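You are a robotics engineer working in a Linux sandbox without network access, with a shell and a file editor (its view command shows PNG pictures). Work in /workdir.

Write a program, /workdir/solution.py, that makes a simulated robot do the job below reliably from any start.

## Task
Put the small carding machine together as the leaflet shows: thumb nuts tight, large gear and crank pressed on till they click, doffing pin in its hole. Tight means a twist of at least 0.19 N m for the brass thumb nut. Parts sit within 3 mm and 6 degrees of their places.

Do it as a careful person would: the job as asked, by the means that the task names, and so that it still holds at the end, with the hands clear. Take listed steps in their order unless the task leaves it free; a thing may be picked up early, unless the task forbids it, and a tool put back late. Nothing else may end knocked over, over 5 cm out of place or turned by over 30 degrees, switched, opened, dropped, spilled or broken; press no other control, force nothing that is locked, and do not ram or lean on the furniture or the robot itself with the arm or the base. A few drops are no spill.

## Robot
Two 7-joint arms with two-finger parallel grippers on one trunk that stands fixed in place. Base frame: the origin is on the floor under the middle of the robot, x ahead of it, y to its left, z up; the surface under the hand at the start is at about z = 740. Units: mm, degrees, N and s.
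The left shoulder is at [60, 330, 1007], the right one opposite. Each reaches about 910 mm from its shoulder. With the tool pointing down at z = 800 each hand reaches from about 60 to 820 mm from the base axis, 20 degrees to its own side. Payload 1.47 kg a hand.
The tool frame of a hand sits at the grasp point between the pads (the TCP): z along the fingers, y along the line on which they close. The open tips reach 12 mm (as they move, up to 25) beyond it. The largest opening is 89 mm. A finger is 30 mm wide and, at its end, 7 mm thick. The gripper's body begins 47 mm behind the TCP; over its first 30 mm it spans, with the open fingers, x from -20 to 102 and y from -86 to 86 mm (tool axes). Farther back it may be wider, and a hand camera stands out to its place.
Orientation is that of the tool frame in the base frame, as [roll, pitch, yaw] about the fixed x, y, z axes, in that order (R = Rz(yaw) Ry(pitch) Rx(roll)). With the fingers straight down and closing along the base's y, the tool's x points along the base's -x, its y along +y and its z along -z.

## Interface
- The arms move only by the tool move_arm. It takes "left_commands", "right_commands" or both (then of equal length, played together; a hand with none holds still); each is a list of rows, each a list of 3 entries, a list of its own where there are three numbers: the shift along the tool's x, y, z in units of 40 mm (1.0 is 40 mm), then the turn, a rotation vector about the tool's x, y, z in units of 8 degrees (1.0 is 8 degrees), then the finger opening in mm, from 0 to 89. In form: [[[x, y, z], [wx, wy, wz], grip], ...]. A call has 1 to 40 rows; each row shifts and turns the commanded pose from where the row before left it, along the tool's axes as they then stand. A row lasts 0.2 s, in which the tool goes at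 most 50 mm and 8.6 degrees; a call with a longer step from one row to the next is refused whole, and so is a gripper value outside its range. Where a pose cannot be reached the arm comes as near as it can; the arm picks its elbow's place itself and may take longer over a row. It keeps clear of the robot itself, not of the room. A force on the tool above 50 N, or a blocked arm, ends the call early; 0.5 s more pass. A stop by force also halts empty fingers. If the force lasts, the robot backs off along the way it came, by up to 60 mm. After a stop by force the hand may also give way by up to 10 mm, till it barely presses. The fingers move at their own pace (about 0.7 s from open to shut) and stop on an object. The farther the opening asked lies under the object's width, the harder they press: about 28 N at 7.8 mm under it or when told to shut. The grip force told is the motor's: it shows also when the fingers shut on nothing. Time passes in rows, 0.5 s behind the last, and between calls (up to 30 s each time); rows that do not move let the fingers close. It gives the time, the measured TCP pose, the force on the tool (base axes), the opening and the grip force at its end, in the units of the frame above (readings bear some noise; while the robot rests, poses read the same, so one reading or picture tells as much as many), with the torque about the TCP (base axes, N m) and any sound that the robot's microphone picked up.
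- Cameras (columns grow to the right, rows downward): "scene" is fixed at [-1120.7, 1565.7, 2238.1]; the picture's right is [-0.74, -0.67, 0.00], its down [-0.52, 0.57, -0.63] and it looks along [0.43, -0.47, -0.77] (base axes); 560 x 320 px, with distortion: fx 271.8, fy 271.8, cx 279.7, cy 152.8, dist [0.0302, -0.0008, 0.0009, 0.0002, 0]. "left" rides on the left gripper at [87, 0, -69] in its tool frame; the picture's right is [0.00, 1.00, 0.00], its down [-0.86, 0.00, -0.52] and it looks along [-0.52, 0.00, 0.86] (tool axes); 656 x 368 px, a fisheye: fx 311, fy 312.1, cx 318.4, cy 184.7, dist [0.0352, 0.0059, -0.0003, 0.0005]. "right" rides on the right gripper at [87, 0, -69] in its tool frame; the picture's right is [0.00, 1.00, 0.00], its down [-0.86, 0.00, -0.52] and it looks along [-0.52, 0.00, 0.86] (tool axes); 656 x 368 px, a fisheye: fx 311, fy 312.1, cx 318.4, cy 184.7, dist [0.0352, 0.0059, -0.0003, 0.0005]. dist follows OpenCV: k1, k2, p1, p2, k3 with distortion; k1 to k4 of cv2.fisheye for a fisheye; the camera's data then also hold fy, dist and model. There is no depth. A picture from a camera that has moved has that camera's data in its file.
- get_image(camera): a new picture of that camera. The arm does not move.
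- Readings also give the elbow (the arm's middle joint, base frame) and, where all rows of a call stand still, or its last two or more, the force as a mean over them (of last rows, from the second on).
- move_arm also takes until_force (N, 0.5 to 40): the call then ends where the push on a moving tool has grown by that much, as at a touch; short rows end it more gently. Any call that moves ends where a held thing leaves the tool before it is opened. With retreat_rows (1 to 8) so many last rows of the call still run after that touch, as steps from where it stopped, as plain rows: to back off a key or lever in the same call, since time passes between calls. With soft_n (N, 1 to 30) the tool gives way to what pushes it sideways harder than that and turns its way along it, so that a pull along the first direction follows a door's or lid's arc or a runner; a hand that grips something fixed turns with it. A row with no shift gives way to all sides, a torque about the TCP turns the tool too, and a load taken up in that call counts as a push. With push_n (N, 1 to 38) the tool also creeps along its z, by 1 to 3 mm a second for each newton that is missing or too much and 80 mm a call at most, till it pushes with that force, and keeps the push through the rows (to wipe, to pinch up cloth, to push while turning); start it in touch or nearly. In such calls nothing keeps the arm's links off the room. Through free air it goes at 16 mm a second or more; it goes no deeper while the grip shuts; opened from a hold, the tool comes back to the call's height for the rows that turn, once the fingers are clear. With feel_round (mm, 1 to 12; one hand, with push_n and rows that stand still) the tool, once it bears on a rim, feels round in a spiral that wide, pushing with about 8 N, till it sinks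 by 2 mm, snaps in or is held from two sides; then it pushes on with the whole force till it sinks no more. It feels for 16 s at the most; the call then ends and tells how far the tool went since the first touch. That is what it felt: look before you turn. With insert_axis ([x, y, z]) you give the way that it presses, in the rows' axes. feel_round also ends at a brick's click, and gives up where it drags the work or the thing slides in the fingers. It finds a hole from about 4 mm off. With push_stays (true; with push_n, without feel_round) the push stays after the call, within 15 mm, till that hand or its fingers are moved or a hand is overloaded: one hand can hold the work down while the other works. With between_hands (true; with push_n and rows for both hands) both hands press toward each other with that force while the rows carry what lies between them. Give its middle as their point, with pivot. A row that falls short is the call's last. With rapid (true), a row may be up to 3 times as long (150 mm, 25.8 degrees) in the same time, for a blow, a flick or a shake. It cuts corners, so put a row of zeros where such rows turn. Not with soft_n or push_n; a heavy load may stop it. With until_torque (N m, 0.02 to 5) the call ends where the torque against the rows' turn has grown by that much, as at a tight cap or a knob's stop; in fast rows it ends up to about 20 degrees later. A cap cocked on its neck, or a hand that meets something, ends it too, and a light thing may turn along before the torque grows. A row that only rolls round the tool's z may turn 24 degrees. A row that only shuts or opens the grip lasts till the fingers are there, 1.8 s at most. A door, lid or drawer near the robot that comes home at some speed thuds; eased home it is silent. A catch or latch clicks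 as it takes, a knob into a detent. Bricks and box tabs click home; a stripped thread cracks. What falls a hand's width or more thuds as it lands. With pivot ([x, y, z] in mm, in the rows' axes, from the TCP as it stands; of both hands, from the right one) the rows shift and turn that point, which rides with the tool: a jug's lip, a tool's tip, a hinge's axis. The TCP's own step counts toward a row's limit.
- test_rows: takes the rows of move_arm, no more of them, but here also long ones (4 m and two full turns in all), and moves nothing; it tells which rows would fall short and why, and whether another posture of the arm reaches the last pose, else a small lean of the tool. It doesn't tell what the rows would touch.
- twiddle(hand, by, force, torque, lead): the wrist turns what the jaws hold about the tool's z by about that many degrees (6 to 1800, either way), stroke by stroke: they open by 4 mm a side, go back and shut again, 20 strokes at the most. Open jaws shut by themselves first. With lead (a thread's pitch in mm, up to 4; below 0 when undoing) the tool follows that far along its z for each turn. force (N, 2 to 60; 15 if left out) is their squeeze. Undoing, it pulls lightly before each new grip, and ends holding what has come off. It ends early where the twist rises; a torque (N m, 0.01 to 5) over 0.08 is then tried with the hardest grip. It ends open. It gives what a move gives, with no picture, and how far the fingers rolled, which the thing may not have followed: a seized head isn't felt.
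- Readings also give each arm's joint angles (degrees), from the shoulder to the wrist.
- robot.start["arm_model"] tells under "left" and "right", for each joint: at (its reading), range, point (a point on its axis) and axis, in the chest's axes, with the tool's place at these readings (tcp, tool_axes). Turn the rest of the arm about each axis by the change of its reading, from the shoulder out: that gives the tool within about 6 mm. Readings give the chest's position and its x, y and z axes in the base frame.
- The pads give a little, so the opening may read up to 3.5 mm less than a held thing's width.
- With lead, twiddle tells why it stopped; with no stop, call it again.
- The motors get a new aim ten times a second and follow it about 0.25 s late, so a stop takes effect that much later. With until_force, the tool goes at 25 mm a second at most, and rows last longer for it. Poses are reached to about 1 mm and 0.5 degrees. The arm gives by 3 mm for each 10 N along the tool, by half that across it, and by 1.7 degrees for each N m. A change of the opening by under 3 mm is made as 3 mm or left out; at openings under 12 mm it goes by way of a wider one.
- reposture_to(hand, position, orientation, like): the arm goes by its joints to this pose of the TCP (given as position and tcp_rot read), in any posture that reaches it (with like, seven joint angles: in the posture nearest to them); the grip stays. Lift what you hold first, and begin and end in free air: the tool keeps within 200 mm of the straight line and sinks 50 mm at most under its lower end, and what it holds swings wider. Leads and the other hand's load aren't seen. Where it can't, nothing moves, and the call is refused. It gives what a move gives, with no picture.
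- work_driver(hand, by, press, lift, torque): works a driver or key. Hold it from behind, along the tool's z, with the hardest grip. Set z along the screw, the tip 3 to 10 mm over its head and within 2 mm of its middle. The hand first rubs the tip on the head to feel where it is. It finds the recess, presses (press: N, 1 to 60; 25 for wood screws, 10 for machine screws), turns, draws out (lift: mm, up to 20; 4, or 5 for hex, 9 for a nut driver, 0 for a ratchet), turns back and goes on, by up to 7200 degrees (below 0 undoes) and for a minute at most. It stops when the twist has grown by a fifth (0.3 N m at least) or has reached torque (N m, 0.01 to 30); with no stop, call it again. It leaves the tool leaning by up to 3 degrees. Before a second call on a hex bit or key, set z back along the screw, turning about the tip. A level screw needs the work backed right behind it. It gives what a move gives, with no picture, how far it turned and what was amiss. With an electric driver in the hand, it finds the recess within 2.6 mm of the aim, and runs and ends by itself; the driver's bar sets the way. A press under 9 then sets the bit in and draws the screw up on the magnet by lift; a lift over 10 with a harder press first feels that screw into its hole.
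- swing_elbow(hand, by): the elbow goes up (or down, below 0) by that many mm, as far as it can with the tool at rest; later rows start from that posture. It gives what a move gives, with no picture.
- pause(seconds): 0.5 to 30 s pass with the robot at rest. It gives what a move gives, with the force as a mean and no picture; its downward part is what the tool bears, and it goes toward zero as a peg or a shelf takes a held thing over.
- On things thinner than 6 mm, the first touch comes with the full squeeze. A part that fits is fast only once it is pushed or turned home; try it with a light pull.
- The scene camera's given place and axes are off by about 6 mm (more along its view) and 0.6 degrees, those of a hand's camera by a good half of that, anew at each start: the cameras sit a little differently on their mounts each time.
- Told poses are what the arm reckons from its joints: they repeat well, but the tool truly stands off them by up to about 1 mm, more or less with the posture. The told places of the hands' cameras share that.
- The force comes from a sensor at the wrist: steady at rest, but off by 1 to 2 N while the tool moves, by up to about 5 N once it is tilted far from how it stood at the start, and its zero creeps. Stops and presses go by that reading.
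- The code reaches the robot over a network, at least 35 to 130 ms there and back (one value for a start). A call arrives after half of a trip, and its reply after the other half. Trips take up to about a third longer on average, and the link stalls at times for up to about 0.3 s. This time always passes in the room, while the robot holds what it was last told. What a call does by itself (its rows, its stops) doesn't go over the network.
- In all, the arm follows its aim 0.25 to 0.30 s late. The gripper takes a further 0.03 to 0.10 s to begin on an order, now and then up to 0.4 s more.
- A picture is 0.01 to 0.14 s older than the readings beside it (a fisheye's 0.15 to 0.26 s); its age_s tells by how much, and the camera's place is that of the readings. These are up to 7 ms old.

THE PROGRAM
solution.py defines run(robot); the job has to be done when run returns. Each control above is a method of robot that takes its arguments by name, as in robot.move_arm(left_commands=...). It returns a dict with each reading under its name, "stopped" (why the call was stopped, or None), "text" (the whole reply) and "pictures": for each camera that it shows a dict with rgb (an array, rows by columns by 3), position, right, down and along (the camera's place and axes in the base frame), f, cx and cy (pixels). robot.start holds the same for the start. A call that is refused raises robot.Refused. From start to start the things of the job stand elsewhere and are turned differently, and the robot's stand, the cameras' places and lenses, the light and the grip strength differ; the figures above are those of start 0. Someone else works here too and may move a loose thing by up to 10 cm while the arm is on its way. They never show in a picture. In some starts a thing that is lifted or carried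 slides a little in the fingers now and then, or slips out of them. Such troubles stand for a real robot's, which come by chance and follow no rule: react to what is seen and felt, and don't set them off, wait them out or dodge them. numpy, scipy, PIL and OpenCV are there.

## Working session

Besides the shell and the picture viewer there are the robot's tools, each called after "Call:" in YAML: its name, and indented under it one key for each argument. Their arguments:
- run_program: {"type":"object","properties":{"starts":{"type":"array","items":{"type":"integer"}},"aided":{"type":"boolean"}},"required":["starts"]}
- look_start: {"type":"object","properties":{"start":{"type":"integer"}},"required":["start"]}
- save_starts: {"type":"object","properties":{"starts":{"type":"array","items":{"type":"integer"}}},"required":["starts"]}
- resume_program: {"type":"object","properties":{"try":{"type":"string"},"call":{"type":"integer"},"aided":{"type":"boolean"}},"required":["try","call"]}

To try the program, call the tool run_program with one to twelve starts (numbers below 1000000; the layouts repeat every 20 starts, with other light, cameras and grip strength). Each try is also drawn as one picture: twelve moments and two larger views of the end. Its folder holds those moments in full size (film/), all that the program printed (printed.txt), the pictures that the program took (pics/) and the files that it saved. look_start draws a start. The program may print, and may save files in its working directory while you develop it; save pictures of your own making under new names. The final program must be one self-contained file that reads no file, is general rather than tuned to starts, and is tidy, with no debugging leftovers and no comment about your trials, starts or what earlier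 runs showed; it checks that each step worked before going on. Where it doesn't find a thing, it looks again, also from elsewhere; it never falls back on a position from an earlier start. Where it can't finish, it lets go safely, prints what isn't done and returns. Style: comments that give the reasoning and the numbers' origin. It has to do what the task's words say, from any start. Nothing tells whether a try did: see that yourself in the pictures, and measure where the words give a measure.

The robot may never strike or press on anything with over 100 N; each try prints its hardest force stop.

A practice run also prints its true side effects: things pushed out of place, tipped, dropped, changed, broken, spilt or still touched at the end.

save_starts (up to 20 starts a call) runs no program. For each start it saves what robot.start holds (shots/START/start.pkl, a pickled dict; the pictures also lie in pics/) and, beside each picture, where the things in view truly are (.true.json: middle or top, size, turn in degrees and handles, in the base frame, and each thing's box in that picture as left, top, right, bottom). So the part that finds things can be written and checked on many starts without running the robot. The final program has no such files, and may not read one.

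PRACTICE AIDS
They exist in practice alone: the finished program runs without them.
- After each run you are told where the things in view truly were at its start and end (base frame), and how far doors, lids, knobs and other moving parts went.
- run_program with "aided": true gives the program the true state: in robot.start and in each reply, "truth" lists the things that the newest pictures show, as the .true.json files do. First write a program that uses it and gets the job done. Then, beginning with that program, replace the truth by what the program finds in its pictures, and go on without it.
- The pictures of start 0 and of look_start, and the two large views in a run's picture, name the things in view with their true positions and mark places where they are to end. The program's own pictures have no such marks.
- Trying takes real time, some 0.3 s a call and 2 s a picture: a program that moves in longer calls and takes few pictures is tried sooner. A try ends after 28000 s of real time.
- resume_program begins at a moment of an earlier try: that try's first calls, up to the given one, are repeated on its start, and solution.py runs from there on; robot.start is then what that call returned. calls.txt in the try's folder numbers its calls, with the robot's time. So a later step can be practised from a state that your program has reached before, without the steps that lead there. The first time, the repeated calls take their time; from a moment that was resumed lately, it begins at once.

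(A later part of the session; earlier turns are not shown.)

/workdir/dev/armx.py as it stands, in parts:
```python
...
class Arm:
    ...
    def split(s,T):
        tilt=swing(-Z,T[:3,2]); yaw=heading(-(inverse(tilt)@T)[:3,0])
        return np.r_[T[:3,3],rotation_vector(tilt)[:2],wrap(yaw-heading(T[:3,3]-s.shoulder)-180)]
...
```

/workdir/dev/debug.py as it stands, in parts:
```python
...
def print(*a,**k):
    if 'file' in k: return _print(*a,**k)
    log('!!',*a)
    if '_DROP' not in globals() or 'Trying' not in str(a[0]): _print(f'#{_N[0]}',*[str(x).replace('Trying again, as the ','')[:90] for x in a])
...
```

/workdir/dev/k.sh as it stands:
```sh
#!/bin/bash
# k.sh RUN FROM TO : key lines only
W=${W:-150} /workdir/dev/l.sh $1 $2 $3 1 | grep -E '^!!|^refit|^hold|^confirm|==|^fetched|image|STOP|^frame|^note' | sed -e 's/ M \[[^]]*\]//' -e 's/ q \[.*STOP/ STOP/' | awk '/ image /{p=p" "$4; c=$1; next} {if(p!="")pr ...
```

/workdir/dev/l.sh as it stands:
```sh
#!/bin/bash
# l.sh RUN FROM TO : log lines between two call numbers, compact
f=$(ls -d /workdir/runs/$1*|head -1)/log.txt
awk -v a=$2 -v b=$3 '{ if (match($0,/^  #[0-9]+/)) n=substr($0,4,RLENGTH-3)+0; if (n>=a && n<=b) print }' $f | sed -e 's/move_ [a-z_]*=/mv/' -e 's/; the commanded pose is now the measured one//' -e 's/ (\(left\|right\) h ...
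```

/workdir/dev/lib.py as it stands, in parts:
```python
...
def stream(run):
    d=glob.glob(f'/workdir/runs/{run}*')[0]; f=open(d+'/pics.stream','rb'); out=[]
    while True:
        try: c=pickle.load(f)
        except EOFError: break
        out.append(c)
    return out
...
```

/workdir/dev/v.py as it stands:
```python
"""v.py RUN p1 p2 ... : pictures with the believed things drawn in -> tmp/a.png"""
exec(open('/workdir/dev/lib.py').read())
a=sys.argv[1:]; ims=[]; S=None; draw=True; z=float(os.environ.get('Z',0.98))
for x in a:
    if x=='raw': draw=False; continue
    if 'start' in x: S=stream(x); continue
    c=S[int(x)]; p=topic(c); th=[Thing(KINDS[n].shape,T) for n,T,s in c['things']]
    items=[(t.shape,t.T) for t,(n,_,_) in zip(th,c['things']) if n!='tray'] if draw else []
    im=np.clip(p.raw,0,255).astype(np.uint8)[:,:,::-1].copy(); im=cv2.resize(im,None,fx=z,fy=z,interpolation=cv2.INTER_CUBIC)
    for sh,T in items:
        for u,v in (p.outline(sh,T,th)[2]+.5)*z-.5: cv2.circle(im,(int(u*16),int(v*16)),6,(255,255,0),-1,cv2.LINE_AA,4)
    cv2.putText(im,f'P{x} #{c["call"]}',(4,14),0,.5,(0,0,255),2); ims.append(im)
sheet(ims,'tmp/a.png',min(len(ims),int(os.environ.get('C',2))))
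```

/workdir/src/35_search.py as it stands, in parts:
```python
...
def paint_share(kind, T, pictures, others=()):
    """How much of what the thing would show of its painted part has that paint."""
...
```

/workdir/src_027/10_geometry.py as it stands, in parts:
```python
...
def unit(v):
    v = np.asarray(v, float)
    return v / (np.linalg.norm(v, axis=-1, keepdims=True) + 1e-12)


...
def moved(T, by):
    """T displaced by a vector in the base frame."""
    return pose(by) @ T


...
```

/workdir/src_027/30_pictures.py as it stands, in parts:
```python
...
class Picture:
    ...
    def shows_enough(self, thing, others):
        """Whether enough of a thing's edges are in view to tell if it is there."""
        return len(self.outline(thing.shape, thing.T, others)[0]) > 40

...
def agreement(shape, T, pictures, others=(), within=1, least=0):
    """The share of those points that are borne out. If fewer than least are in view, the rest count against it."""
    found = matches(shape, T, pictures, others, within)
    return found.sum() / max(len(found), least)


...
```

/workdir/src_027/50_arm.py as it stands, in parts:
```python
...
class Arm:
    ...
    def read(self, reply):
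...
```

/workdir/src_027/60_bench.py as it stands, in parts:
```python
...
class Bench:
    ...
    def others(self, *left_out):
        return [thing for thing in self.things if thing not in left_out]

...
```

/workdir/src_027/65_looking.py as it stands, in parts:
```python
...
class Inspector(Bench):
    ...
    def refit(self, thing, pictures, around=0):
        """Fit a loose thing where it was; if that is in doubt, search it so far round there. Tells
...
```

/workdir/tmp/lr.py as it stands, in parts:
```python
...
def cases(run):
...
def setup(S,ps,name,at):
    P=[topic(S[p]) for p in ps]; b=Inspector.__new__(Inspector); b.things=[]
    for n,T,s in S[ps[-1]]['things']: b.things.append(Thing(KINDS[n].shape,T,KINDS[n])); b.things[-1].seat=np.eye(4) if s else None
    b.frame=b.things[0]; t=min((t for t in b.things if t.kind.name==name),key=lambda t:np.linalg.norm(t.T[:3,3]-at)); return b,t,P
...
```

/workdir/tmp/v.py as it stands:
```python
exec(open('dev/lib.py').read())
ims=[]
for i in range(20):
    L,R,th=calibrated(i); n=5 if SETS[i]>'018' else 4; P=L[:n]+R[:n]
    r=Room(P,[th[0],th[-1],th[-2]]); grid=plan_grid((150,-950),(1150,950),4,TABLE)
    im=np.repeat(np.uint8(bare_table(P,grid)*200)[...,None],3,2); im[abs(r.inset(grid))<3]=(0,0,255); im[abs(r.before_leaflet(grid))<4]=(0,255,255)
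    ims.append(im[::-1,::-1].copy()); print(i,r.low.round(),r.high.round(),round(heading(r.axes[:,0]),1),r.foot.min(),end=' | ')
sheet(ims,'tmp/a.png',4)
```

```bash
cd /workdir && dev/k.sh 027_start156 560 1050 | cut -c1-190 | grep -vE '^confirm|frame (left|right) True' ; W=190 dev/l.sh 027_start156 762 770;  W=190 dev/l.sh 027_start156 913 918; W=190 dev/l.sh 027_start141 389 396; C=2 Z=0.8 python3 dev/v.py 027_start143 58 027_start157 56
```

```text
(#562 P90) refit nut True <[460.6,343.9,746.2] hx84.3 z[-0,0,1]> by [0.3,-1,-0.7,-2.3,-3.6,84.3] w 0.57 [0.51,0.48]
(#565 P91) refit nut True <[460.7,344,746.2] hx84.3 z[-0,0,1]> by [0,0.1,0.1,0,0,-0] w 0.6 [0.5,0.47,0.52]
fetched nut left final True tilt 0.22 goal <[460.4,-82.5,842.1] hx-0.1 z[0,-0,1]>
(#576 P92) hold nut [-0.05,0.03,-0.14] [0.04,-0.29,0] agree [0.81,0.84] frame 0.51
(#589 P93 P94) confirm nut [0.5,-0.2,-0.6,0.2,0.1,-0] w 0.47
== STEP 11 nut call 589 real 1683 cpu 125
(#597 P95 P96) refit nut True <[456.4,230.6,745.3] hx0.3 z[-0,-0,1]> by [0.6,-0,-0.4,-0.2,-1.3,0.3] w 0.48 [0.41,0.53]
(#600 P97) refit nut True <[456.5,230.6,745.6] hx0.3 z[-0,0,1]> by [0,0,0.2,-0,-0,-0] w 0.5 [0.4,0.52,0.55]
fetched nut left final True tilt 0.54 goal <[699.6,38.9,842.1] hx-0.1 z[0,-0,1]>
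!! Trying again,as no way for the left arm.
(#627 P100 P101) refit nut True <[457.2,180.8,745.6] hx-127.2 z[-0,0,1]> by [1.2,0.5,0.4,-0.5,-2.9,-63.6] w 0.51 [0.39,0.6]
(#630 P102) refit nut True <[457.2,180.7,745.7] hx-127.2 z[-0,0,1]> by [0,-0.1,0.1,-0,-0,-0] w 0.56 [0.39,0.6,0.67]
fetched nut left final True tilt 0.1 goal <[699.8,38.8,842.1] hx-30 z[0,-0,1]>
(#642 P103) hold nut [0.43,-0,-0.11] [0.01,-0.21,0] agree [0.78,0.83] frame 0.5
(#655 P104 P105) confirm nut [0.3,0,-1,0.1,0.1,-0] w 0.51
== STEP 12 nut call 655 real 2110 cpu 143
(#665 P106 P107) refit nut True <[456.5,230,745.4] hx-126.8 z[-0,0,1]> by [-0.3,0.3,-0.3,0.5,-0.4,-126.7] w 0.51 [0.59,0.42]
(#668 P108) refit nut True <[456.5,229.8,745.7] hx-126.8 z[-0,-0,1]> by [0,-0.1,0.2,0,0,-0] w 0.49 [0.55,0.42,0.48]
fetched nut left final True tilt 0.1 goal <[460.8,38.6,842.1] hx105 z[0,-0,1]>
(#676 P109) hold nut [0.04,-0.07,-0.08] [-0.01,-0.08,0] agree [0.82,0.81] frame 0.58
(#689 P110 P111) confirm nut [0.1,0.3,-0.5,-0,0,-0] w 0.45
== STEP 13 nut call 689 real 2472 cpu 151
(#697 P112 P113) refit nut True <[408.8,273.1,752.7] hx-86.6 z[-0.998,-0.059,-0]> by [0.2,-0.1,-0.3,0.1,-0.8,0.5] w 0.64 [0.63,0.57]
(#717 P114) refit nut True <[408.8,273.1,752.6] hx-86.4 z[-0.998,-0.063,-0]> by [0,0,-0,0,-0,0.2] w 0.6 [0.63,0.59,0.54]
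fetched nut left final False tilt 45.1 goal <[500,-185,740] hx90 z[0,0,1]>
!! Trying again,as the left arm did not get through: out of reach.
(#825 P117 P118) refit nut True <[406.5,273.5,752.7] hx-86.3 z[-0.998,-0.064,-0]> by [0.1,0.1,0.2,-0.2,0.3,-0] w 0.68 [0.68,0.6]
!! Trying again,as no way for the left arm.
(#845 P121 P122) refit nut True <[406.4,273.6,752.3] hx-86.5 z[-0.998,-0.061,-0]> by [-0.1,0.1,-0.4,0,-0,-0.2] w 0.68 [0.67,0.63]
(#865 P123) refit nut True <[406.4,273.7,752.4] hx-85.8 z[-0.997,-0.073,-0]> by [0,0,0,0,-0,0.7] w 0.62 [0.66,0.63,0.51]
fetched nut left final False tilt 44.8 goal <[500,-185,740] hx90 z[0,0,1]>
!! Trying again,as the left arm did not get through: out of reach.
(#972 P126 P127) refit nut True <[406,274.6,753] hx-86.4 z[-0.998,-0.062,-0]> by [0.1,-0.1,0.3,-0.1,-0.1,-0.5] w 0.66 [0.63,0.65]
(#992 P128) refit nut True <[405.9,274.6,752.6] hx-86 z[-0.998,-0.07,-0]> by [-0.1,0.1,-0.4,0,-0,0.5] w 0.61 [0.64,0.61,0.54]
fetched nut left final False tilt 44.8 goal <[500,-185,740] hx90 z[0,0,1]>
!! STOPPED at step 13 the left arm did not get through: out of reach
  #762 reposture_to REFUSED it found no way there; nothing moved
  #763 t1647 l mv3 [441.3,29.2,959.8] [-137,-9.9,-78.5] F [0,0.6,-0.9] w 25.5 28.3 q [-64,-72,70,119,-109,-54,96]
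  #764 reposture_to REFUSED it found no way there; nothing moved
  #765 t1648 l mv4 [450.3,-28,958.8] [-141.5,-23.1,-62.9] F [-0.2,0.7,-1.1] w 25.5 28.1 q [-70,-79,71,105,-108,-61,126]
  #766 reposture_to REFUSED it found no way there; nothing moved
  #767 t1650 l mv4 [461.6,-83.3,959.6] [-150.3,-34.5,-44.7] F [-0.1,0.5,-1.2] w 25.5 27.5 q [-78,-83,70,89,-106,-67,156]
  #768 reposture_to REFUSED it found no way there; nothing moved
  #769 t1651 l mv4 [467.2,-119.5,959.3] [-159.2,-39.9,-30.4] F [-0.3,0.6,-1] w 25.5 27.9 q [-88,-92,57,76,-93,-79,175] left hand out of reach,approached as far as the arm can: row 3 (row 3: 
!! Trying again,as the left arm did not get through: out of reach.
  #770 t1653 l mv10 until_f=15 [465.9,-120.5,984.4] [-158.5,-39.7,-31.4] F [-0.2,0.5,-0.8] w 25.5 28.3 q [-90,-90,54,72,-93,-82,175] left hand out of reach,approached as far as the arm can: 
  #913 t1855 l mv3 [450.2,-26.5,958.2] [-141.7,-22.7,-62.8] F [-0.3,0.3,-0.8] w 25.5 27.8 q [-70,-79,71,105,-108,-61,126]
  #914 reposture_to REFUSED it found no way there; nothing moved
  #915 t1857 l mv4 [460.1,-84.4,958.2] [-150.6,-34.8,-44.8] F [-0.2,0.7,-0.8] w 25.5 28 q [-77,-83,70,89,-106,-66,156]
  #916 reposture_to REFUSED it found no way there; nothing moved
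  #917 t1858 l mv4 [466.9,-119.7,957.7] [-159.2,-40,-30.5] F [-0.2,0.7,-0.9] w 25.5 28.2 q [-88,-93,56,76,-92,-80,175] left hand out of reach,approached as far as the arm can: row 3 (row 3: 
!! Trying again,as the left arm did not get through: out of reach.
  #918 t1860 l mv10 until_f=15 [465.5,-120.5,984.4] [-158.6,-39.9,-31] F [-0.2,0.6,-0.9] w 25.5 27.6 q [-90,-90,54,72,-93,-82,176] left hand out of reach,approached as far as the arm can: ro
  #389 t588 r repos [521.8,-115.6,918.7] [-170.1,-2.8,25.6] F [0.9,-0.3,-2.3] w 7.6 28.4 q [16,9,5,115,11,54,-11]
  #390 t590 r repos [510.4,-23.8,920.3] [-176.9,-2.2,59.9] F [-2.3,-14.6,2.6] w 8.7 28 q [34,16,-1,104,5,59,-30]
  #391 t591 r repos [498,52.6,920] [179.5,0.1,84.7] F [0.1,-0.4,-1.6] w 7.6 27.9 q [42,23,-1,94,0,62,-44]
  #392 t592 r mv4 [496.7,52.8,887.6] [-179.5,-0.2,84.7] F [0.8,0,-1.2] w 7.6 27.9 q [41,26,0,96,1,58,-44]
hold roller [-0.05,0.25,-0.11] [0,-7.62,0.21] agree [0.33,0.45] frame 0.24
  #394 t594 r mv5 [497.5,46.6,870.7] [179.8,-7.3,84.9] F [-0.8,-6.6,0.5] w 7.6 27.6 q [38,23,1,105,6,47,-50]
     rel [1,-3.6,36.4,-0.3,-0.2,-0.1]
  #395 t595 r mv2 [498.6,46.2,869] [-179.5,-7.3,85] F [-2.4,-12.5,1.6] w 7.6 27.7 q [38,23,2,104,7,48,-50]
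     rel [1.6,-3.9,34.7,-0.3,0.5,0.1]
!! Trying again,as the right arm did not get through: out of reach.
  #396 t597 r mv9 until_f=15 [496.9,53.1,910] [-179.8,-7.6,85.2] F [1.5,-0.7,-2] w 8.1 27.9 q [38,20,2,102,6,53,-49]
```

View /workdir/tmp/a.png

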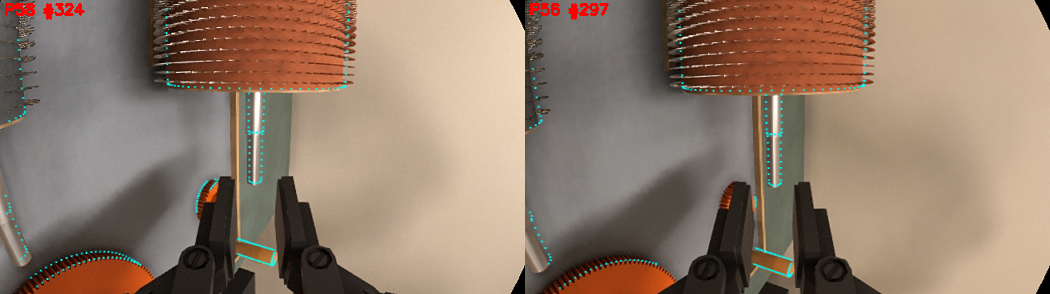

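```bash
cd /workdir && for d in runs/027_start* runs/024_start*; do awk '/^fetched roller/{f=1;n=0;printf "%s ",FILENAME; next} f&&/^  #/{ if (match($0,/\[[^]]*\] \[[^]]*\] F \[[^]]*\]/)) {s=substr($0,RSTART,RLENGTH); split(s,a,/[][]/); split(a[2],p,","); split(a[6],q,","); F=sqrt(q[1]^2+q[2]^2); printf "z%d:%.0f ",p[3],F} } f&&/^(hold|!!)/{print $1,$(NF-1),$NF; f=0}' $d/log.txt; done | sed 's/runs.//;s/.log.txt//'; W=170 dev/l.sh 027_start156 698 720;  W=170 dev/l.sh 027_start156 600 606
```

```text
027_start140 z919:1 z918:1 z918:1 z919:1 z919:1 z917:1 z918:1 z889:1 hold frame 0.64
027_start141 z918:0 z918:1 z920:15 z920:0 z887:1 hold frame 0.24
027_start141 z944:1 z944:3 !! measured one.
027_start141 z805:1 z890:1 z890:1 z890:1 z889:1 z890:1 z889:1 z889:1 z889:0 z890:1 z889:1 hold frame 0.64
027_start149 z915:0 z915:0 z915:1 z915:0 z885:1 hold frame 0.12
027_start152 z919:1 z918:1 z919:1 z918:1 z888:0 hold frame 0.67
027_start153 z915:0 z915:0 z915:0 z915:0 z883:0 hold frame 0.63
027_start154 z914:1 z914:1 z914:1 z885:1 hold frame 0.11
027_start154 z915:1 z914:1 z915:1 z915:1 z885:1 hold frame 0.6
027_start155 z875:1 z919:1 z919:1 z919:4 z919:1 z888:1 hold frame 0.19
027_start155 z949:1 z949:2 z949:1 z888:1 hold frame 0.47
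027_start156 z914:1 z913:0 z914:0 z913:0 z883:0 hold frame 0.63
027_start158 z871:0 z914:0 z914:0 z914:0 z884:0 hold frame 0.59
027_start159 z872:0 z913:1 z914:1 z914:16 z913:1 z884:0 hold frame 0.42
027_start159 z871:0 z915:0 z915:1 z916:13 z914:1 z886:1 hold frame 0.16
027_start159 z872:0 z915:1 z915:1 z915:1 z915:0 z885:1 hold frame 0.68
024_start102 z888:0 hold frame 0.23
024_start102 z888:1 hold frame 0.58
024_start103 z889:0 hold frame 0.69
024_start104 z912:0 !! measured one.
024_start104 z866:1 z808:1 z778:1 z778:0 z822:1 z872:1 z872:1 z820:0 z798:0 z776:0 z776:0 z811:1 runs/024_start104/log.txt z889:1 hold frame 0.65
024_start107 z888:0 hold frame 0.65
  #698 t1576 l repos [398.7,281.8,842.7] [-170.9,6.9,-69.8] F [-0.3,0.3,-0.1] w 38.8 0.1 q [10,-14,2,156,-18,36,-44]
  #699 t1578 l repos [398.4,289.4,842.7] [-166.4,13.8,-87.1] F [-0.2,0.5,-0.3] w 38.8 0.1 q [12,-17,1,160,-33,31,-48]
  #700 t1579 l repos [397.5,295.3,842.4] [-164.4,21.9,-104.9] F [-0.3,0.5,-0.5] w 38.8 0.1 q [11,-20,0,164,-51,26,-52]
  #701 t1580 l repos [397,300,842] [-164.1,26.8,-115.7] F [0,0.5,-0.5] w 39.1 0 q [7,-21,1,167,-64,21,-53]
  #702 t1581 l repos [397.6,303.8,842.3] [-165.2,31.6,-126.9] F [0.2,0.6,-0.7] w 38.8 0.1 q [3,-22,1,168,-79,17,-52]
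  #703 t1582 l repos [397.7,307.6,842.5] [-167.1,36.1,-138.7] F [-0.1,0.5,-0.5] w 38.8 0.1 q [0,-22,0,168,-100,13,-46]
  #704 t1584 l repos [397.7,309.2,842.8] [-168.5,37.6,-143.2] F [0,0.4,-0.6] w 38.8 0 q [-6,-21,5,167,-108,10,-42]
  #705 t1584 l repos [397.1,310.5,842.6] [-169.7,38.8,-147.8] F [-0.2,0.1,-0.5] w 38.8 0.1 q [-7,-21,6,166,-117,9,-38]
  #706 t1586 l repos [397.3,313.2,842.9] [-172.3,41.5,-156.8] F [0.1,0.4,-0.5] w 38.8 0.2 q [-11,-20,11,164,-138,7,-23]
  #707 t1587 l repos [397.1,314.4,842.7] [-174.2,42.5,-161.6] F [0.1,0.5,-0.6] w 38.8 0 q [-14,-20,16,163,-149,6,-13]
  #708 t1594 l repos [396.8,315.6,842.3] [-175.9,43.3,-166.5] F [0,0.6,-0.6] w 39.1 0 q [-41,-29,63,162,160,6,61]
  #709 t1595 l repos [396.5,317.2,843.1] [-178.2,44.2,-171.7] F [0.3,0.6,-0.5] w 38.8 0 q [-35,-26,53,162,167,7,44]
  #710 t1596 l repos [396.5,318.7,842.8] [-179.9,45,-176.5] F [0,0.6,-0.6] w 38.8 0.1 q [-25,-23,36,163,175,8,24]
  #711 t1604 l repos [377,319,824.5] [180,44.8,-176.7] F [0,0.7,-0.4] w 38.8 0.1 q [-9,-21,14,168,-172,12,1]
  #712 t1605 l repos [366.5,320,814.4] [179.9,44.8,-176.7] F [0,0.5,-0.7] w 39.1 0 q [-3,-20,7,170,-169,15,-5]
  #713 t1606 l repos [356.9,320,805.7] [179.9,44.8,-176.7] F [0.1,0.6,-0.4] w 39.1 0 q [2,-20,0,172,-167,17,-9]
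  #714 t1607 l repos [356.8,295.2,805.8] [179.8,44.8,-176.7] F [0,0.5,-0.5] w 38.8 0 q [7,-20,0,173,-156,18,-16]
  #715 t1608 l repos [356.9,269.6,805.4] [179.8,44.9,-176.7] F [0.2,0.6,-0.3] w 38.8 0 q [12,-19,1,172,-144,20,-22]
  #716 t1609 l mv2 [356.8,269.7,805.5] [179.9,44.9,-176.7] F [0.1,0.8,-0.4] w 38.8 0.1 q [12,-20,1,172,-145,20,-21]
refit nut True <[408.8,273.1,752.6] hx-86.4 z[-0.998,-0.063,-0]> by [0,0,-0,0,-0,0.2] w 0.6 [0.63,0.59,0.54]
  #718 t1611 l mv3 [373.1,271.3,789] [179.9,44.9,-176.7] F [-0.1,0.4,-0.2] w 38.8 0 q [14,-11,0,169,-150,25,-16]
  #719 t1613 l mv7 until_f=5 [388.2,271.5,774.2] [-180,45.1,-176.4] F [0,0.7,-0.5] w 38.8 0 q [15,-4,0,166,-153,28,-11]
  #720 t1614 l mv2 [388.1,271.6,774.2] [180,45.1,-176.3] F [0,0.5,-0.4] w 25.5 27.6 q [15,-4,0,166,-153,28,-11]
refit nut True <[456.5,230.6,745.6] hx0.3 z[-0,0,1]> by [0,0,0.2,-0,-0,-0] w 0.5 [0.4,0.52,0.55]
  #601 t1127 l mv3 [457,230.4,800.2] [-179.9,0.1,0.4] F [-0.3,0.2,0] w 38.8 0 q [14,6,0,141,0,33,15]
  #602 t1129 l mv7 until_f=5 [456.4,230.5,779] [179.5,-0.2,0.4] F [-0.2,0.3,0.2] w 38.8 0 q [14,9,0,142,1,29,14]
  #603 t1131 l mv2 [456.4,230.5,779.2] [179.5,-0.2,-0.1] F [-0.1,0.6,0.4] w 26.5 28.2 q [14,9,0,142,1,29,13]
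  #604 t1133 l mv9 until_f=15 [456.4,230.5,814.1] [179.5,-0.2,-0.1] F [-0.3,0.4,-0.7] w 26.5 28.2 q [14,4,0,141,1,35,13]
fetched nut left final True tilt 0.54 goal <[699.6,38.9,842.1] hx-0.1 z[0,-0,1]>
!! Trying again,as no way for the left arm.
  #605 t1137 l mv10 until_f=15 [456.5,230.5,854.2] [179.5,-0.2,-0.1] F [-0.4,0.4,-0.7] w 26.5 27.9 q [14,-2,0,139,1,42,13]
  #606 t1138 l mv2 until_f=9 [456.4,230.6,853.9] [179.5,-0.2,-0.1] F [-0.3,0.4,-0.7] w 26.5 28.4 q [14,-2,0,139,1,42,13]
```

```bash
cd /workdir && dev/k.sh 027_start153 620 1000 | cut -c1-170 | grep -vE '^confirm|frame (left|right) True|confirm|^hold' | sed 's/stopped.*the held/held/' ; dev/k.sh 027_start153 1255 1400 | cut -c1-170 | grep -vE 'frame (left|right) True'
```

```text
(#621 P103) refit nut True <[465.2,444.7,739.9] hx0.2 z[-0,-0,1]> by [0.2,-0.3,-0.1,0,-0,-89.8] w 0.6 [0.63,0.55]
(#624 P104) refit nut True <[465.3,444.9,740.3] hx0.1 z[-0,0,1]> by [0.1,0.2,0.4,-0,0,-0] w 0.6 [0.57,0.54,0.65]
fetched nut left final True tilt 0.61 goal <[404.7,75.7,842.1] hx-0.6 z[0,-0,1]>
!! Trying again,as the left arm did not get through: held thing left the tool.
(#651 P107 P108 P109) refit nut True <[448.3,364.8,758.9] hx-41.7 z[-0.665,-0.747,-0]> by [-2.3,14.8,18.9,85.6,-32.6,-32.6] w 0.54 [0.48,0.55,0.55]
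(#657 P110 P111) refit nut True <[448.2,364.3,759.3] hx-41.3 z[-0.661,-0.751,-0]> by [-0.1,-0.4,0.4,-0,0,0.3] w 0.58 [0.55,0.56]
(#664 P112) refit nut True <[448.2,364.4,759.4] hx-41.3 z[-0.66,-0.751,-0]> by [0,0,0.1,-0,0,0] w 0.57 [0.54,0.56,0.53]
fetched nut left final False tilt 30 goal <[685,445,740] hx180 z[0,0,1]>
!! Trying again,as the left arm did not get through: held thing left the tool.
(#694 P115 P116 P117) refit nut True <[478.3,336.8,744.7] hx98.5 z[0.355,0.053,0.933]> by [4.2,-33.7,4.7,15.6,18.1,97.3] w 0.51 [0.54,0.43,0.51]
(#700 P118 P119) refit nut True <[488,337.6,768.2] hx-91.1 z[-0.436,0.008,-0.9]> by [9.7,0.8,23.4,-161.3,-10.4,70] w 0.59 [0.55,0.63]
(#706 P120) refit nut True <[487.9,337.6,768.1] hx-91.2 z[-0.431,0.009,-0.902]> by [-0.1,0.1,-0.1,-0,-0.3,-0.1] w 0.57 [0.55,0.61,0.51]
  #708 t1452 l mv7 until_f=5 [464.6,345.2,782.3] [173.5,-20,-12.4] F [-1.6,-0.5,3] w 38 0 STOP 6:
!! Trying again,as the fingers met something on their way to the nut.
(#728 P123 P124) refit nut True <[488,337.6,768.3] hx-91 z[-0.42,0.007,-0.908]> by [0.1,-0,0.2,-0,-0.7,0.2] w 0.6 [0.56,0.63]
(#734 P125) refit nut True <[487.9,337.6,768.3] hx-90.4 z[-0.412,0.003,-0.911]> by [-0.1,0,-0,-0,-0.5,0.6] w 0.6 [0.55,0.62,0.59]
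fetched nut left final False tilt 22.14 goal <[494.1,445,752.9] hx-90 z[-1,0,0]>
(#759 P126 P127) refit nut True <[502.5,446.7,739.6] hx0.1 z[-0,0,1]> by [8.4,1.7,-13.3,-69.4,69.2,69.4] w 0.54 [0.51,0.55]
(#762 P128) refit nut True <[502.3,446.7,739.5] hx0.1 z[-0,0,1]> by [-0.1,-0,-0.1,0,-0,-0] w 0.54 [0.5,0.54,0.54]
fetched nut left final True tilt 0.2 goal <[404.8,75.6,842.1] hx-0.6 z[0,-0,1]>
(#772 P129) hold nut [-0.19,-0.05,-0.55] [-0.03,-0.12,-0] agree [0.68,0.85] frame 0.48
== STEP 13 nut call 784 real 2676 cpu 217
(#790 P132 P133) refit nut True <[346.3,135.6,752.8] hx-84.7 z[-0.996,-0.093,-0]> by [0.2,-0.3,0.1,0.2,-1.5,-0.2] w 0.62 [0.58,0.58]
(#797 P134) refit nut True <[346.4,135.6,752.8] hx-85.2 z[-0.997,-0.083,-0]> by [0.1,-0,0,0,-0,-0.6] w 0.55 [0.59,0.58,0.41]
fetched nut left final False tilt 29.9 goal <[525,445,740] hx-150 z[0,0,1]>
(#824 P135 P136) refit nut True <[524.5,445.8,739.9] hx1.1 z[-0,0,1]> by [-0.5,0.8,-0.1,-0,0,151.1] w 0.53 [0.51,0.47]
(#827 P137) refit nut True <[524.6,445.8,740.1] hx1.1 z[-0,0,1]> by [0.2,0,0.2,-0,-0,-0] w 0.54 [0.51,0.48,0.55]
fetched nut left final True tilt 0 goal <[642.4,-49.1,842.1] hx-165.6 z[0,-0,1]>
(#840 P138) hold nut [-0.11,-0.01,-0.54] [0.02,-0.23,0] agree [0.68,0.8] frame 0.37
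== STEP 14 small gear call 853 real 3120 cpu 234
(#880 P143 P144) refit small gear True <[469.7,-506.7,746.8] hx-0.6 z[-0,-0,1]> by [0.7,-0.1,1.2,-0.3,-0.3,-0.6] w 0.5 [0.58,0.41]
(#883 P145) refit small gear True <[469.1,-506.7,745.7] hx-0.6 z[-0,-0,1]> by [-0.6,0,-1.1,-0,0,-0] w 0.5 [0.57,0.39,0.49]
fetched small gear right final True tilt 10.1 goal <[562.4,-61.1,818] hx-0.6 z[-0.011,-1,-0]>
  #894 t2050 l mv15 until_f=3 [564.9,98.5,828.2] [-180,0,-90.5] F [-0.6,0.6,0.9] w 50 0.1 STOP 13: t
(#902 P146) hold small gear [0.2,-0.01,-0.19] [-0.01,-0.1,0] agree [0.64,0.64] frame 0.47
  #903 t2059 r mv5 [563.8,-136.8,820] [-95.6,-29.4,10.7] F [-0.5,-1,0.2] w 0 22.8 STOP 4: the he
!! Trying again,as the right arm did not get through: held thing left the tool.
(#933 P149 P150 P151) refit small gear True <[492.1,-100.3,758] hx-0.2 z[0,-0,-1]> by [-68.9,9.3,18,180,-0.4,0] w 0.54 [0.36,0.58,0.64]
(#939 P152 P153) refit small gear True <[493.1,-99.7,759.5] hx-171.7 z[-0.047,0.081,-0.996]> by [1,0.6,1.5,-3.6,7.3,-171.3] w 0.58 [0.49,0.65]
(#944 P154) refit small gear True <[492.4,-99.6,758.1] hx-171.7 z[0,-0,-1]> by [-0.7,0.1,-1.4,-4.7,-2.7,0.1] w 0.55 [0.48,0.57,0.52]
fetched small gear right final False tilt 30 goal <[705,-223.9,759.4] hx180 z[0,1,0]>
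(#967 P155 P156) refit small gear True <[703,-224,758] hx-179.9 z[-0.002,1,-0]> by [-2,-0.1,-1.4,-0,-0,0.1] w 0.56 [0.53,0.58]
(#971 P157) refit small gear True <[702.8,-224,757.8] hx-180 z[-0,1,-0]> by [-0.3,-0,-0.2,0,0,-0.1] w 0.51 [0.51,0.57,0.43]
fetched small gear right final False tilt 15.2 goal <[705,-215,740] hx60 z[0,0,1]>
!! Trying again,as the right arm did not get through: held thing left the tool.
(#996 P160 P161 P162) refit small gear True <[716.7,-204.7,757.4] hx-127.2 z[0,-0,-1]> by [11.8,9.4,17.4,80,-161.3,0] w 0.55 [0.35,0.62,0.63]
(#1260 P193 P194) refit post False <[522,193.9,759.5] hx0 z[-0.001,-0.001,1]> by [0,0,0,0,0,0] w 0.53 [0,0]
(#1269 P195 P196 P197) refit post True <[522.8,194.5,759.4] hx0 z[0,0,1]> by [0.8,0.6,-0,-0.1,0,-0] w 0.63 [0.59,0,0.58]
(#1275 P198 P199) refit post False <[522.8,194.5,759.4] hx0 z[0,0,1]> by [0,0,0,0,0,0] w 0.63 [0,0]
(#1284 P200 P201 P202) refit post True <[510.9,66.1,808.4] hx-7.8 z[-0.053,-0.39,0.919]> by [-11.8,-128.4,48.9,23.1,-1.6,-7.7] w 0.38 [0,0.39,0.34]
!! Trying again,as the post is gone.
(#1308 P205 P206) refit post True <[522,229.9,760.2] hx0 z[-0,0,1]> by [-0,0,0.4,0.1,0.3,0] w 0.55 [0.52,0.56]
(#1311 P207) refit post True <[521.9,229.9,760.1] hx0 z[-0,-0,1]> by [-0,-0,-0.2,0,0,0] w 0.55 [0.52,0.57,0.52]
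fetched post left final True tilt 0.36 goal <[566.4,-33.9,825.8] hx-163.5 z[0,-0,1]>
(#1321 P208) hold post [-0.03,-0.13,0.02] [-0.05,-0.06,-0] agree [0.63,0.64] frame 0.57
(#1331 P209 P210) confirm post [0.1,0.7,-0.2,0.3,-0,-0] w 0.56
confirm post [0.4,0.8,-0.4,0.4,-0.2,0] w 0.58
== STEP 18 post call 1331 real 4550 cpu 462
```

```bash
cd /workdir && W=190 dev/l.sh 027_start159 1236 1270 | grep -v repos;  dev/k.sh 027_start159 1270 1400 | cut -c1-170 | grep -vE 'frame (left|right) True'; W=190 dev/l.sh 027_start159 1308 1313
```

```text
  #1236 t2593 l mv5 [513.5,177,957.6] [-179.7,-0.2,-75.4] F [0,0.8,-0.2] w 28 0.1 q [6,2,13,116,-1,61,-56]
  #1238 t2595 l mv2 [513.5,178.6,1013.4] [179.8,0.2,-53.5] F [-0.3,0.9,-0.3] w 28 0.1 q [6,0,13,109,0,71,-35]
  #1241 t2599 l mv2 [513.3,178.2,1013.3] [-179.8,0,16.6] F [-0.4,0.6,-0.1] w 28 0.1 q [6,0,13,109,0,71,35]
confirm brush [0.1,-0.5,0.4,0.1,0.7,-0.1] w 0.61
confirm brush [0,-0.6,0.7,0.3,1.3,-0.2] w 0.62
== STEP 20 pin call 1242 real 4406 cpu 342
  #1245 t2603 l mv6 [423.8,328.9,951.5] [179.8,0,34.7] F [-0.1,1,-0.6] w 28 0 q [0,-20,0,139,0,60,35]
  #1248 t2607 l mv2 [423,329.9,952] [-179.9,-0.1,-34.9] F [0.4,0.6,-0.6] w 28 0.1 q [2,-20,-2,139,-1,60,-34]
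refit pin True <[420,332.5,742.4] hx0.1 z[0.05,-0.036,0.998]> by [-0.7,0.5,-2.9,0.4,0.5,0] w 0.49 [0.47,0.48]
  #1251 t2610 l mv5 [427.1,327.1,903.2] [-178.8,3.3,-15] F [0.2,0.6,-0.6] w 28 0.1 q [-1,-13,2,141,-2,55,-12]
refit pin True <[419.9,332.6,742.8] hx0.1 z[0.051,-0.037,0.998]> by [-0.1,0.1,0.3,0.1,0.1,-0] w 0.48 [0.47,0.48,0.45]
  #1253 t2612 l mv3 [427.5,327.8,880.7] [-178.8,3.3,-15] F [0.2,0.4,-0.5] w 28 0.1 q [-1,-10,2,143,-2,50,-12]
  #1254 t2614 l mv7 until_f=5 [425.6,328.4,858.2] [-178.8,3.3,-15] F [0,0.8,-0.5] w 28 0.2 q [-1,-8,2,145,-2,46,-12]
  #1255 t2615 l mv2 [425.5,328.1,858.5] [-178.4,3.5,-14.9] F [0,2.4,-0.3] w 18.4 27.9 q [-1,-8,2,145,-3,46,-12]
  #1256 t2618 l mv9 until_f=15 [425.5,327.9,894.1] [-178.7,3.5,-14.9] F [-0.2,0.9,-0.9] w 18.4 28.1 q [-1,-12,2,142,-2,53,-12]
fetched pin left final True tilt 3.73 goal <[301.3,185.6,768] hx14.7 z[-0,-0,1]>
  #1260 t2622 l mv2 [300.8,185.4,964.6] [180,0.3,-0.5] F [-0.2,0.6,-0.9] w 18.4 28 q [31,-38,0,151,0,68,30]
hold pin [-0.31,-0.12,-0.33] [0.08,-0.12,-0] agree [0.62,0.68] frame 0.65
  #1262 t2624 l mv5 [301.7,185.7,944.7] [-179.9,-0.5,0] F [0.1,0.7,-0.9] w 18.4 28.3 q [30,-38,1,154,0,64,31]
     rel [1.2,0.2,61.4,0.1,-0.4,0.3]
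  #1263 t2626 l mv26 until_f=3.5 [302,185.6,936.7] [-179.9,-0.5,0] F [-0.3,1.1,0.2] w 18.4 27.8 q [30,-37,1,155,0,62,31] STOP 7: touch
     rel [1.5,0.1,53.4,0.1,-0.4,0.3]
  #1264 t2644 l mv3 push_n=6 feel_ro=3 [305.5,185.2,933.4] [179.8,-0.5,-1.3] F [-0.2,1.5,6.5] w 18 27.6 q [30,-36,1,155,1,61,29] the left tool went since the first touch: [2.8,-0.1,-3.2]
     rel [4.6,-1.8,50.1,-0.2,-0.3,-1]
  #1265 t2645 l mv4 [303.8,186,960.8] [179.8,-0.4,-0.3] F [-0.1,0.7,-0.6] w 18 27.9 q [29,-38,1,151,1,67,30]
  #1266 t2646 l mv2 [305.4,184.8,964.3] [179.9,-0.3,-1.1] F [0,0.8,-0.5] w 18 27.9 q [29,-38,1,150,1,67,29]
!! Trying again,as the pin did not go in.
  #1267 t2648 l mv9 until_f=15 [305.2,184.9,1003.8] [179.8,-0.4,-1] F [0.2,0.6,-0.9] w 18 27.5 q [29,-39,1,145,1,74,29]
  #1268 t2653 l mv5 until_f=9 [360.9,251.6,1003.9] [-179.3,1.3,-7.6] F [0,0.4,-0.7] w 18 27.9 q [26,-32,-9,140,-5,74,12]
  #1270 t2659 l mv6 until_f=9 [424.8,328.5,1003.8] [-178.2,3.7,-14.6] F [0.2,0.8,-0.5] w 18 27.9 q [11,-19,-8,129,-5,73,-10]
(#1289 P188 P189) refit pin False <[419.6,332.9,763.5] hx0 z[0.055,-0.047,0.997]> by [0,0,0,0,0,0] w 0.48 [0.09,0.08]
(#1298 P190 P191 P192) refit pin True <[383,265.7,740.3] hx111 z[0.929,0.357,0.1]> by [-36.6,-67.2,-23.2,54.9,74.8,87.2] w 0.5 [0.49,0.48,0.49]
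(#1304 P193 P194) refit pin True <[385.2,266,743.7] hx112 z[0.919,0.371,0.13]> by [2.3,0.3,3.4,0.6,-1.6,1] w 0.38 [0.09,0.37]
(#1309 P195) refit pin True <[387.8,266.5,740.6] hx112.5 z[0.913,0.378,0.152]> by [2.6,0.4,-3.1,0.5,-1.2,0.5] w 0.4 [0.09,0.37,0.4]
!! Trying again,as the fingers did not close on the pin.
(#1329 P198 P199) refit pin True <[385.9,266.3,742.3] hx110.7 z[0.926,0.349,0.146]> by [-1.9,-0.1,1.8,-0.1,0.3,-1.8] w 0.47 [0.04,0.47]
(#1334 P200) refit pin True <[385.7,266.4,741.2] hx110.6 z[0.926,0.348,0.148]> by [-0.2,0,-1.1,0,-0.1,-0.1] w 0.37 [0.03,0.47,0.24]
!! Trying again,as the fingers did not close on the pin.
(#1355 P203 P204) refit pin True <[385.9,266.1,743.6] hx110.8 z[0.926,0.351,0.136]> by [0.2,-0.3,2.3,-0.3,0.7,0.2] w 0.47 [0.13,0.47]
(#1359 P205) refit pin True <[385.3,265.9,743.2] hx110.9 z[0.928,0.354,0.114]> by [-0.5,-0.2,-0.3,-0.5,1.2,0.1] w 0.39 [0.11,0.46,0.3]
fetched pin left final False tilt 21.99 goal <[615.5,283.9,748.3] hx150 z[0.5,0.866,0]>
(#1379 P206 P207) refit pin True <[617.3,279.2,739.9] hx148.3 z[0.523,0.846,0.099]> by [1.8,-4.8,-8.4,4.9,-2.9,-1.7] w 0.39 [0.36,0.41]
(#1385 P208) refit pin True <[617.7,278.6,741.8] hx148.7 z[0.517,0.853,0.072]> by [0.4,-0.5,1.9,-1.4,0.8,0.5] w 0.36 [0.35,0.38,0.32]
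fetched pin left final True tilt 26 goal <[301.1,185.8,768] hx149.7 z[-0,-0,1]>
  #1308 t2757 l mv5 [494.8,330,825] [164.4,14.5,18] F [-0.3,0.6,-0.2] w 28.4 0 q [-8,14,0,125,22,55,-3]
refit pin True <[387.8,266.5,740.6] hx112.5 z[0.913,0.378,0.152]> by [2.6,0.4,-3.1,0.5,-1.2,0.5] w 0.4 [0.09,0.37,0.4]
  #1310 t2759 l mv3 [491.6,322.4,803.2] [164.7,13.2,18.6] F [-0.2,0.6,-0.2] w 28.4 0 q [-7,15,1,128,23,50,-3]
  #1311 t2761 l mv7 until_f=5 [489.9,315.2,782.1] [164.7,13.1,18.6] F [0,0.7,-0.4] w 28.4 0 q [-7,17,2,128,24,46,-4]
  #1312 t2762 l mv2 [489.9,315.2,782.1] [164.7,13.1,18.6] F [0,0.2,-0.1] w 0 22.8 q [-7,17,2,128,24,46,-4]
!! Trying again,as the fingers did not close on the pin.
  #1313 t2763 l mv2 [489.9,315.3,782.1] [164.7,13.1,18.6] F [0.1,0.3,-0.2] w 12 0.2 q [-7,17,2,128,24,46,-4]
```

```bash
cd /workdir && C=3 Z=0.8 python3 dev/v.py 027_start153 193 194 195 027_start159 193 194 195
```

```text
(no output)
```

View /workdir/tmp/a.png

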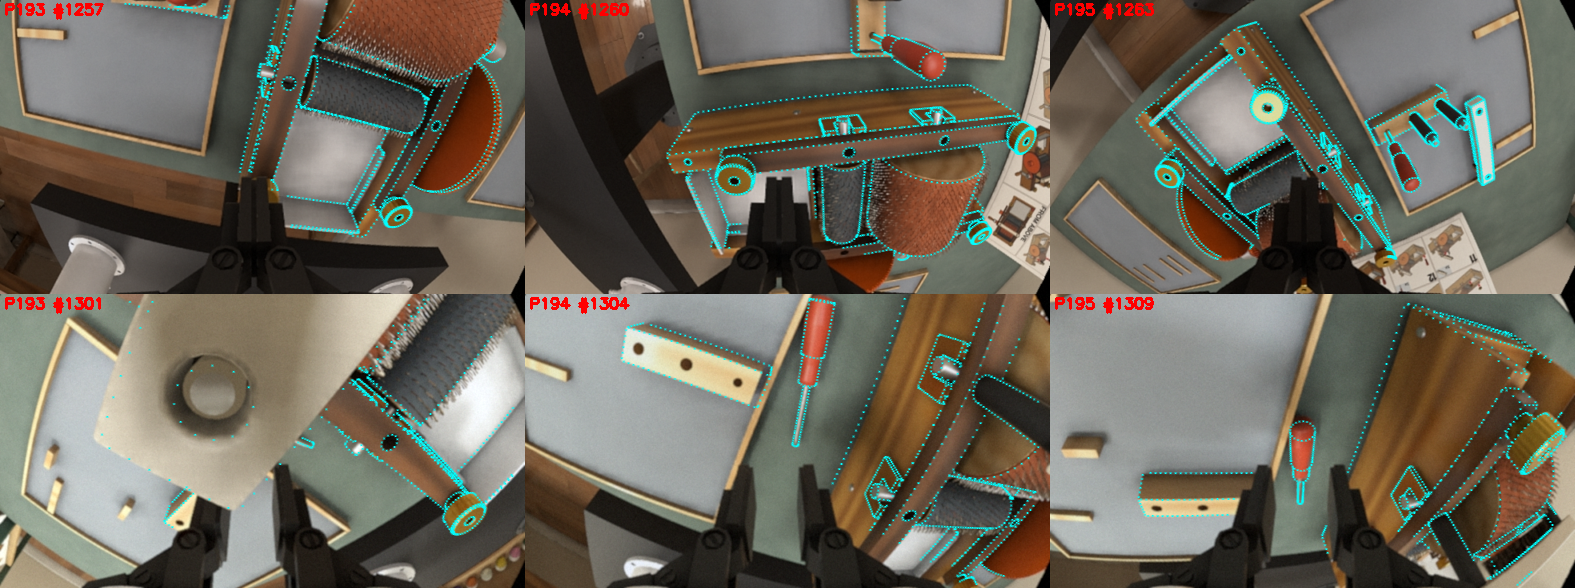

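```bash
cd /workdir && cat > tmp/pg.py <<'EOF'
src=open('tmp/lr.py').read().split("if __name__")[0]; exec(src)
R=collections.defaultdict(list); rng=np.random.default_rng(0)
for run in sorted(glob.glob('runs/027*')):
    run=run[5:]; S=stream(run); cs=cases(run)
    for a,(ps,name,ok,at,w) in zip(cs,cs[1:]):
        if len(ps)==3 and ps[:2]==a[0] and ok:
            b,t,P=setup(S,ps,name,at); O=b.others(t); k=t.kind; b.refit(t,P); p=P[-1]
            if not p.shows_enough(t,O): R[name].append((np.nan,)*4); continue
            def f(T): return agreement(k.shape,T,[p],O,2.5)*(0.5+0.5*paint_share(k,T,[p],O))
            bad=[f(moved(t.T,rng.uniform(20,80)*unit(rng.normal(size=3)*(1,1,0)))) for _ in range(3)]
            R[name].append((f(t.T),*bad))
for n,v in R.items():
    v=np.array(v); print(n,len(v),'unseen',np.isnan(v[:,0]).sum(),'true',np.nanpercentile(v[:,0],[0,10,50]).round(2),'moved',np.nanpercentile(v[:,1:],[50,90,100]).round(2))
EOF
python3 tmp/pg.py
```

```text
block 51 unseen 2 true [0.67 0.69 0.76] moved [0.13 0.23 0.46]
pan 12 unseen 0 true [0.7  0.7  0.73] moved [0.16 0.23 0.27]
drum 16 unseen 0 true [0.32 0.36 0.53] moved [0.23 0.37 0.52]
roller 16 unseen 0 true [0.48 0.51 0.53] moved [0.13 0.23 0.26]
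rail 18 unseen 0 true [0.6  0.8  0.82] moved [0.14 0.28 0.48]
nut 52 unseen 0 true [0.47 0.61 0.71] moved [0.1  0.19 0.4 ]
small gear 17 unseen 0 true [0.68 0.68 0.72] moved [0.11 0.17 0.24]
large gear 6 unseen 0 true [0.75 0.76 0.79] moved [0.15 0.23 0.28]
crank 9 unseen 0 true [0.54 0.58 0.62] moved [0.14 0.21 0.29]
post 12 unseen 0 true [0.58 0.61 0.66] moved [0.12 0.18 0.33]
brush 6 unseen 0 true [0.67 0.68 0.72] moved [0.12 0.25 0.49]
pin 10 unseen 0 true [0.38 0.46 0.62] moved [0.12 0.19 0.24]
```

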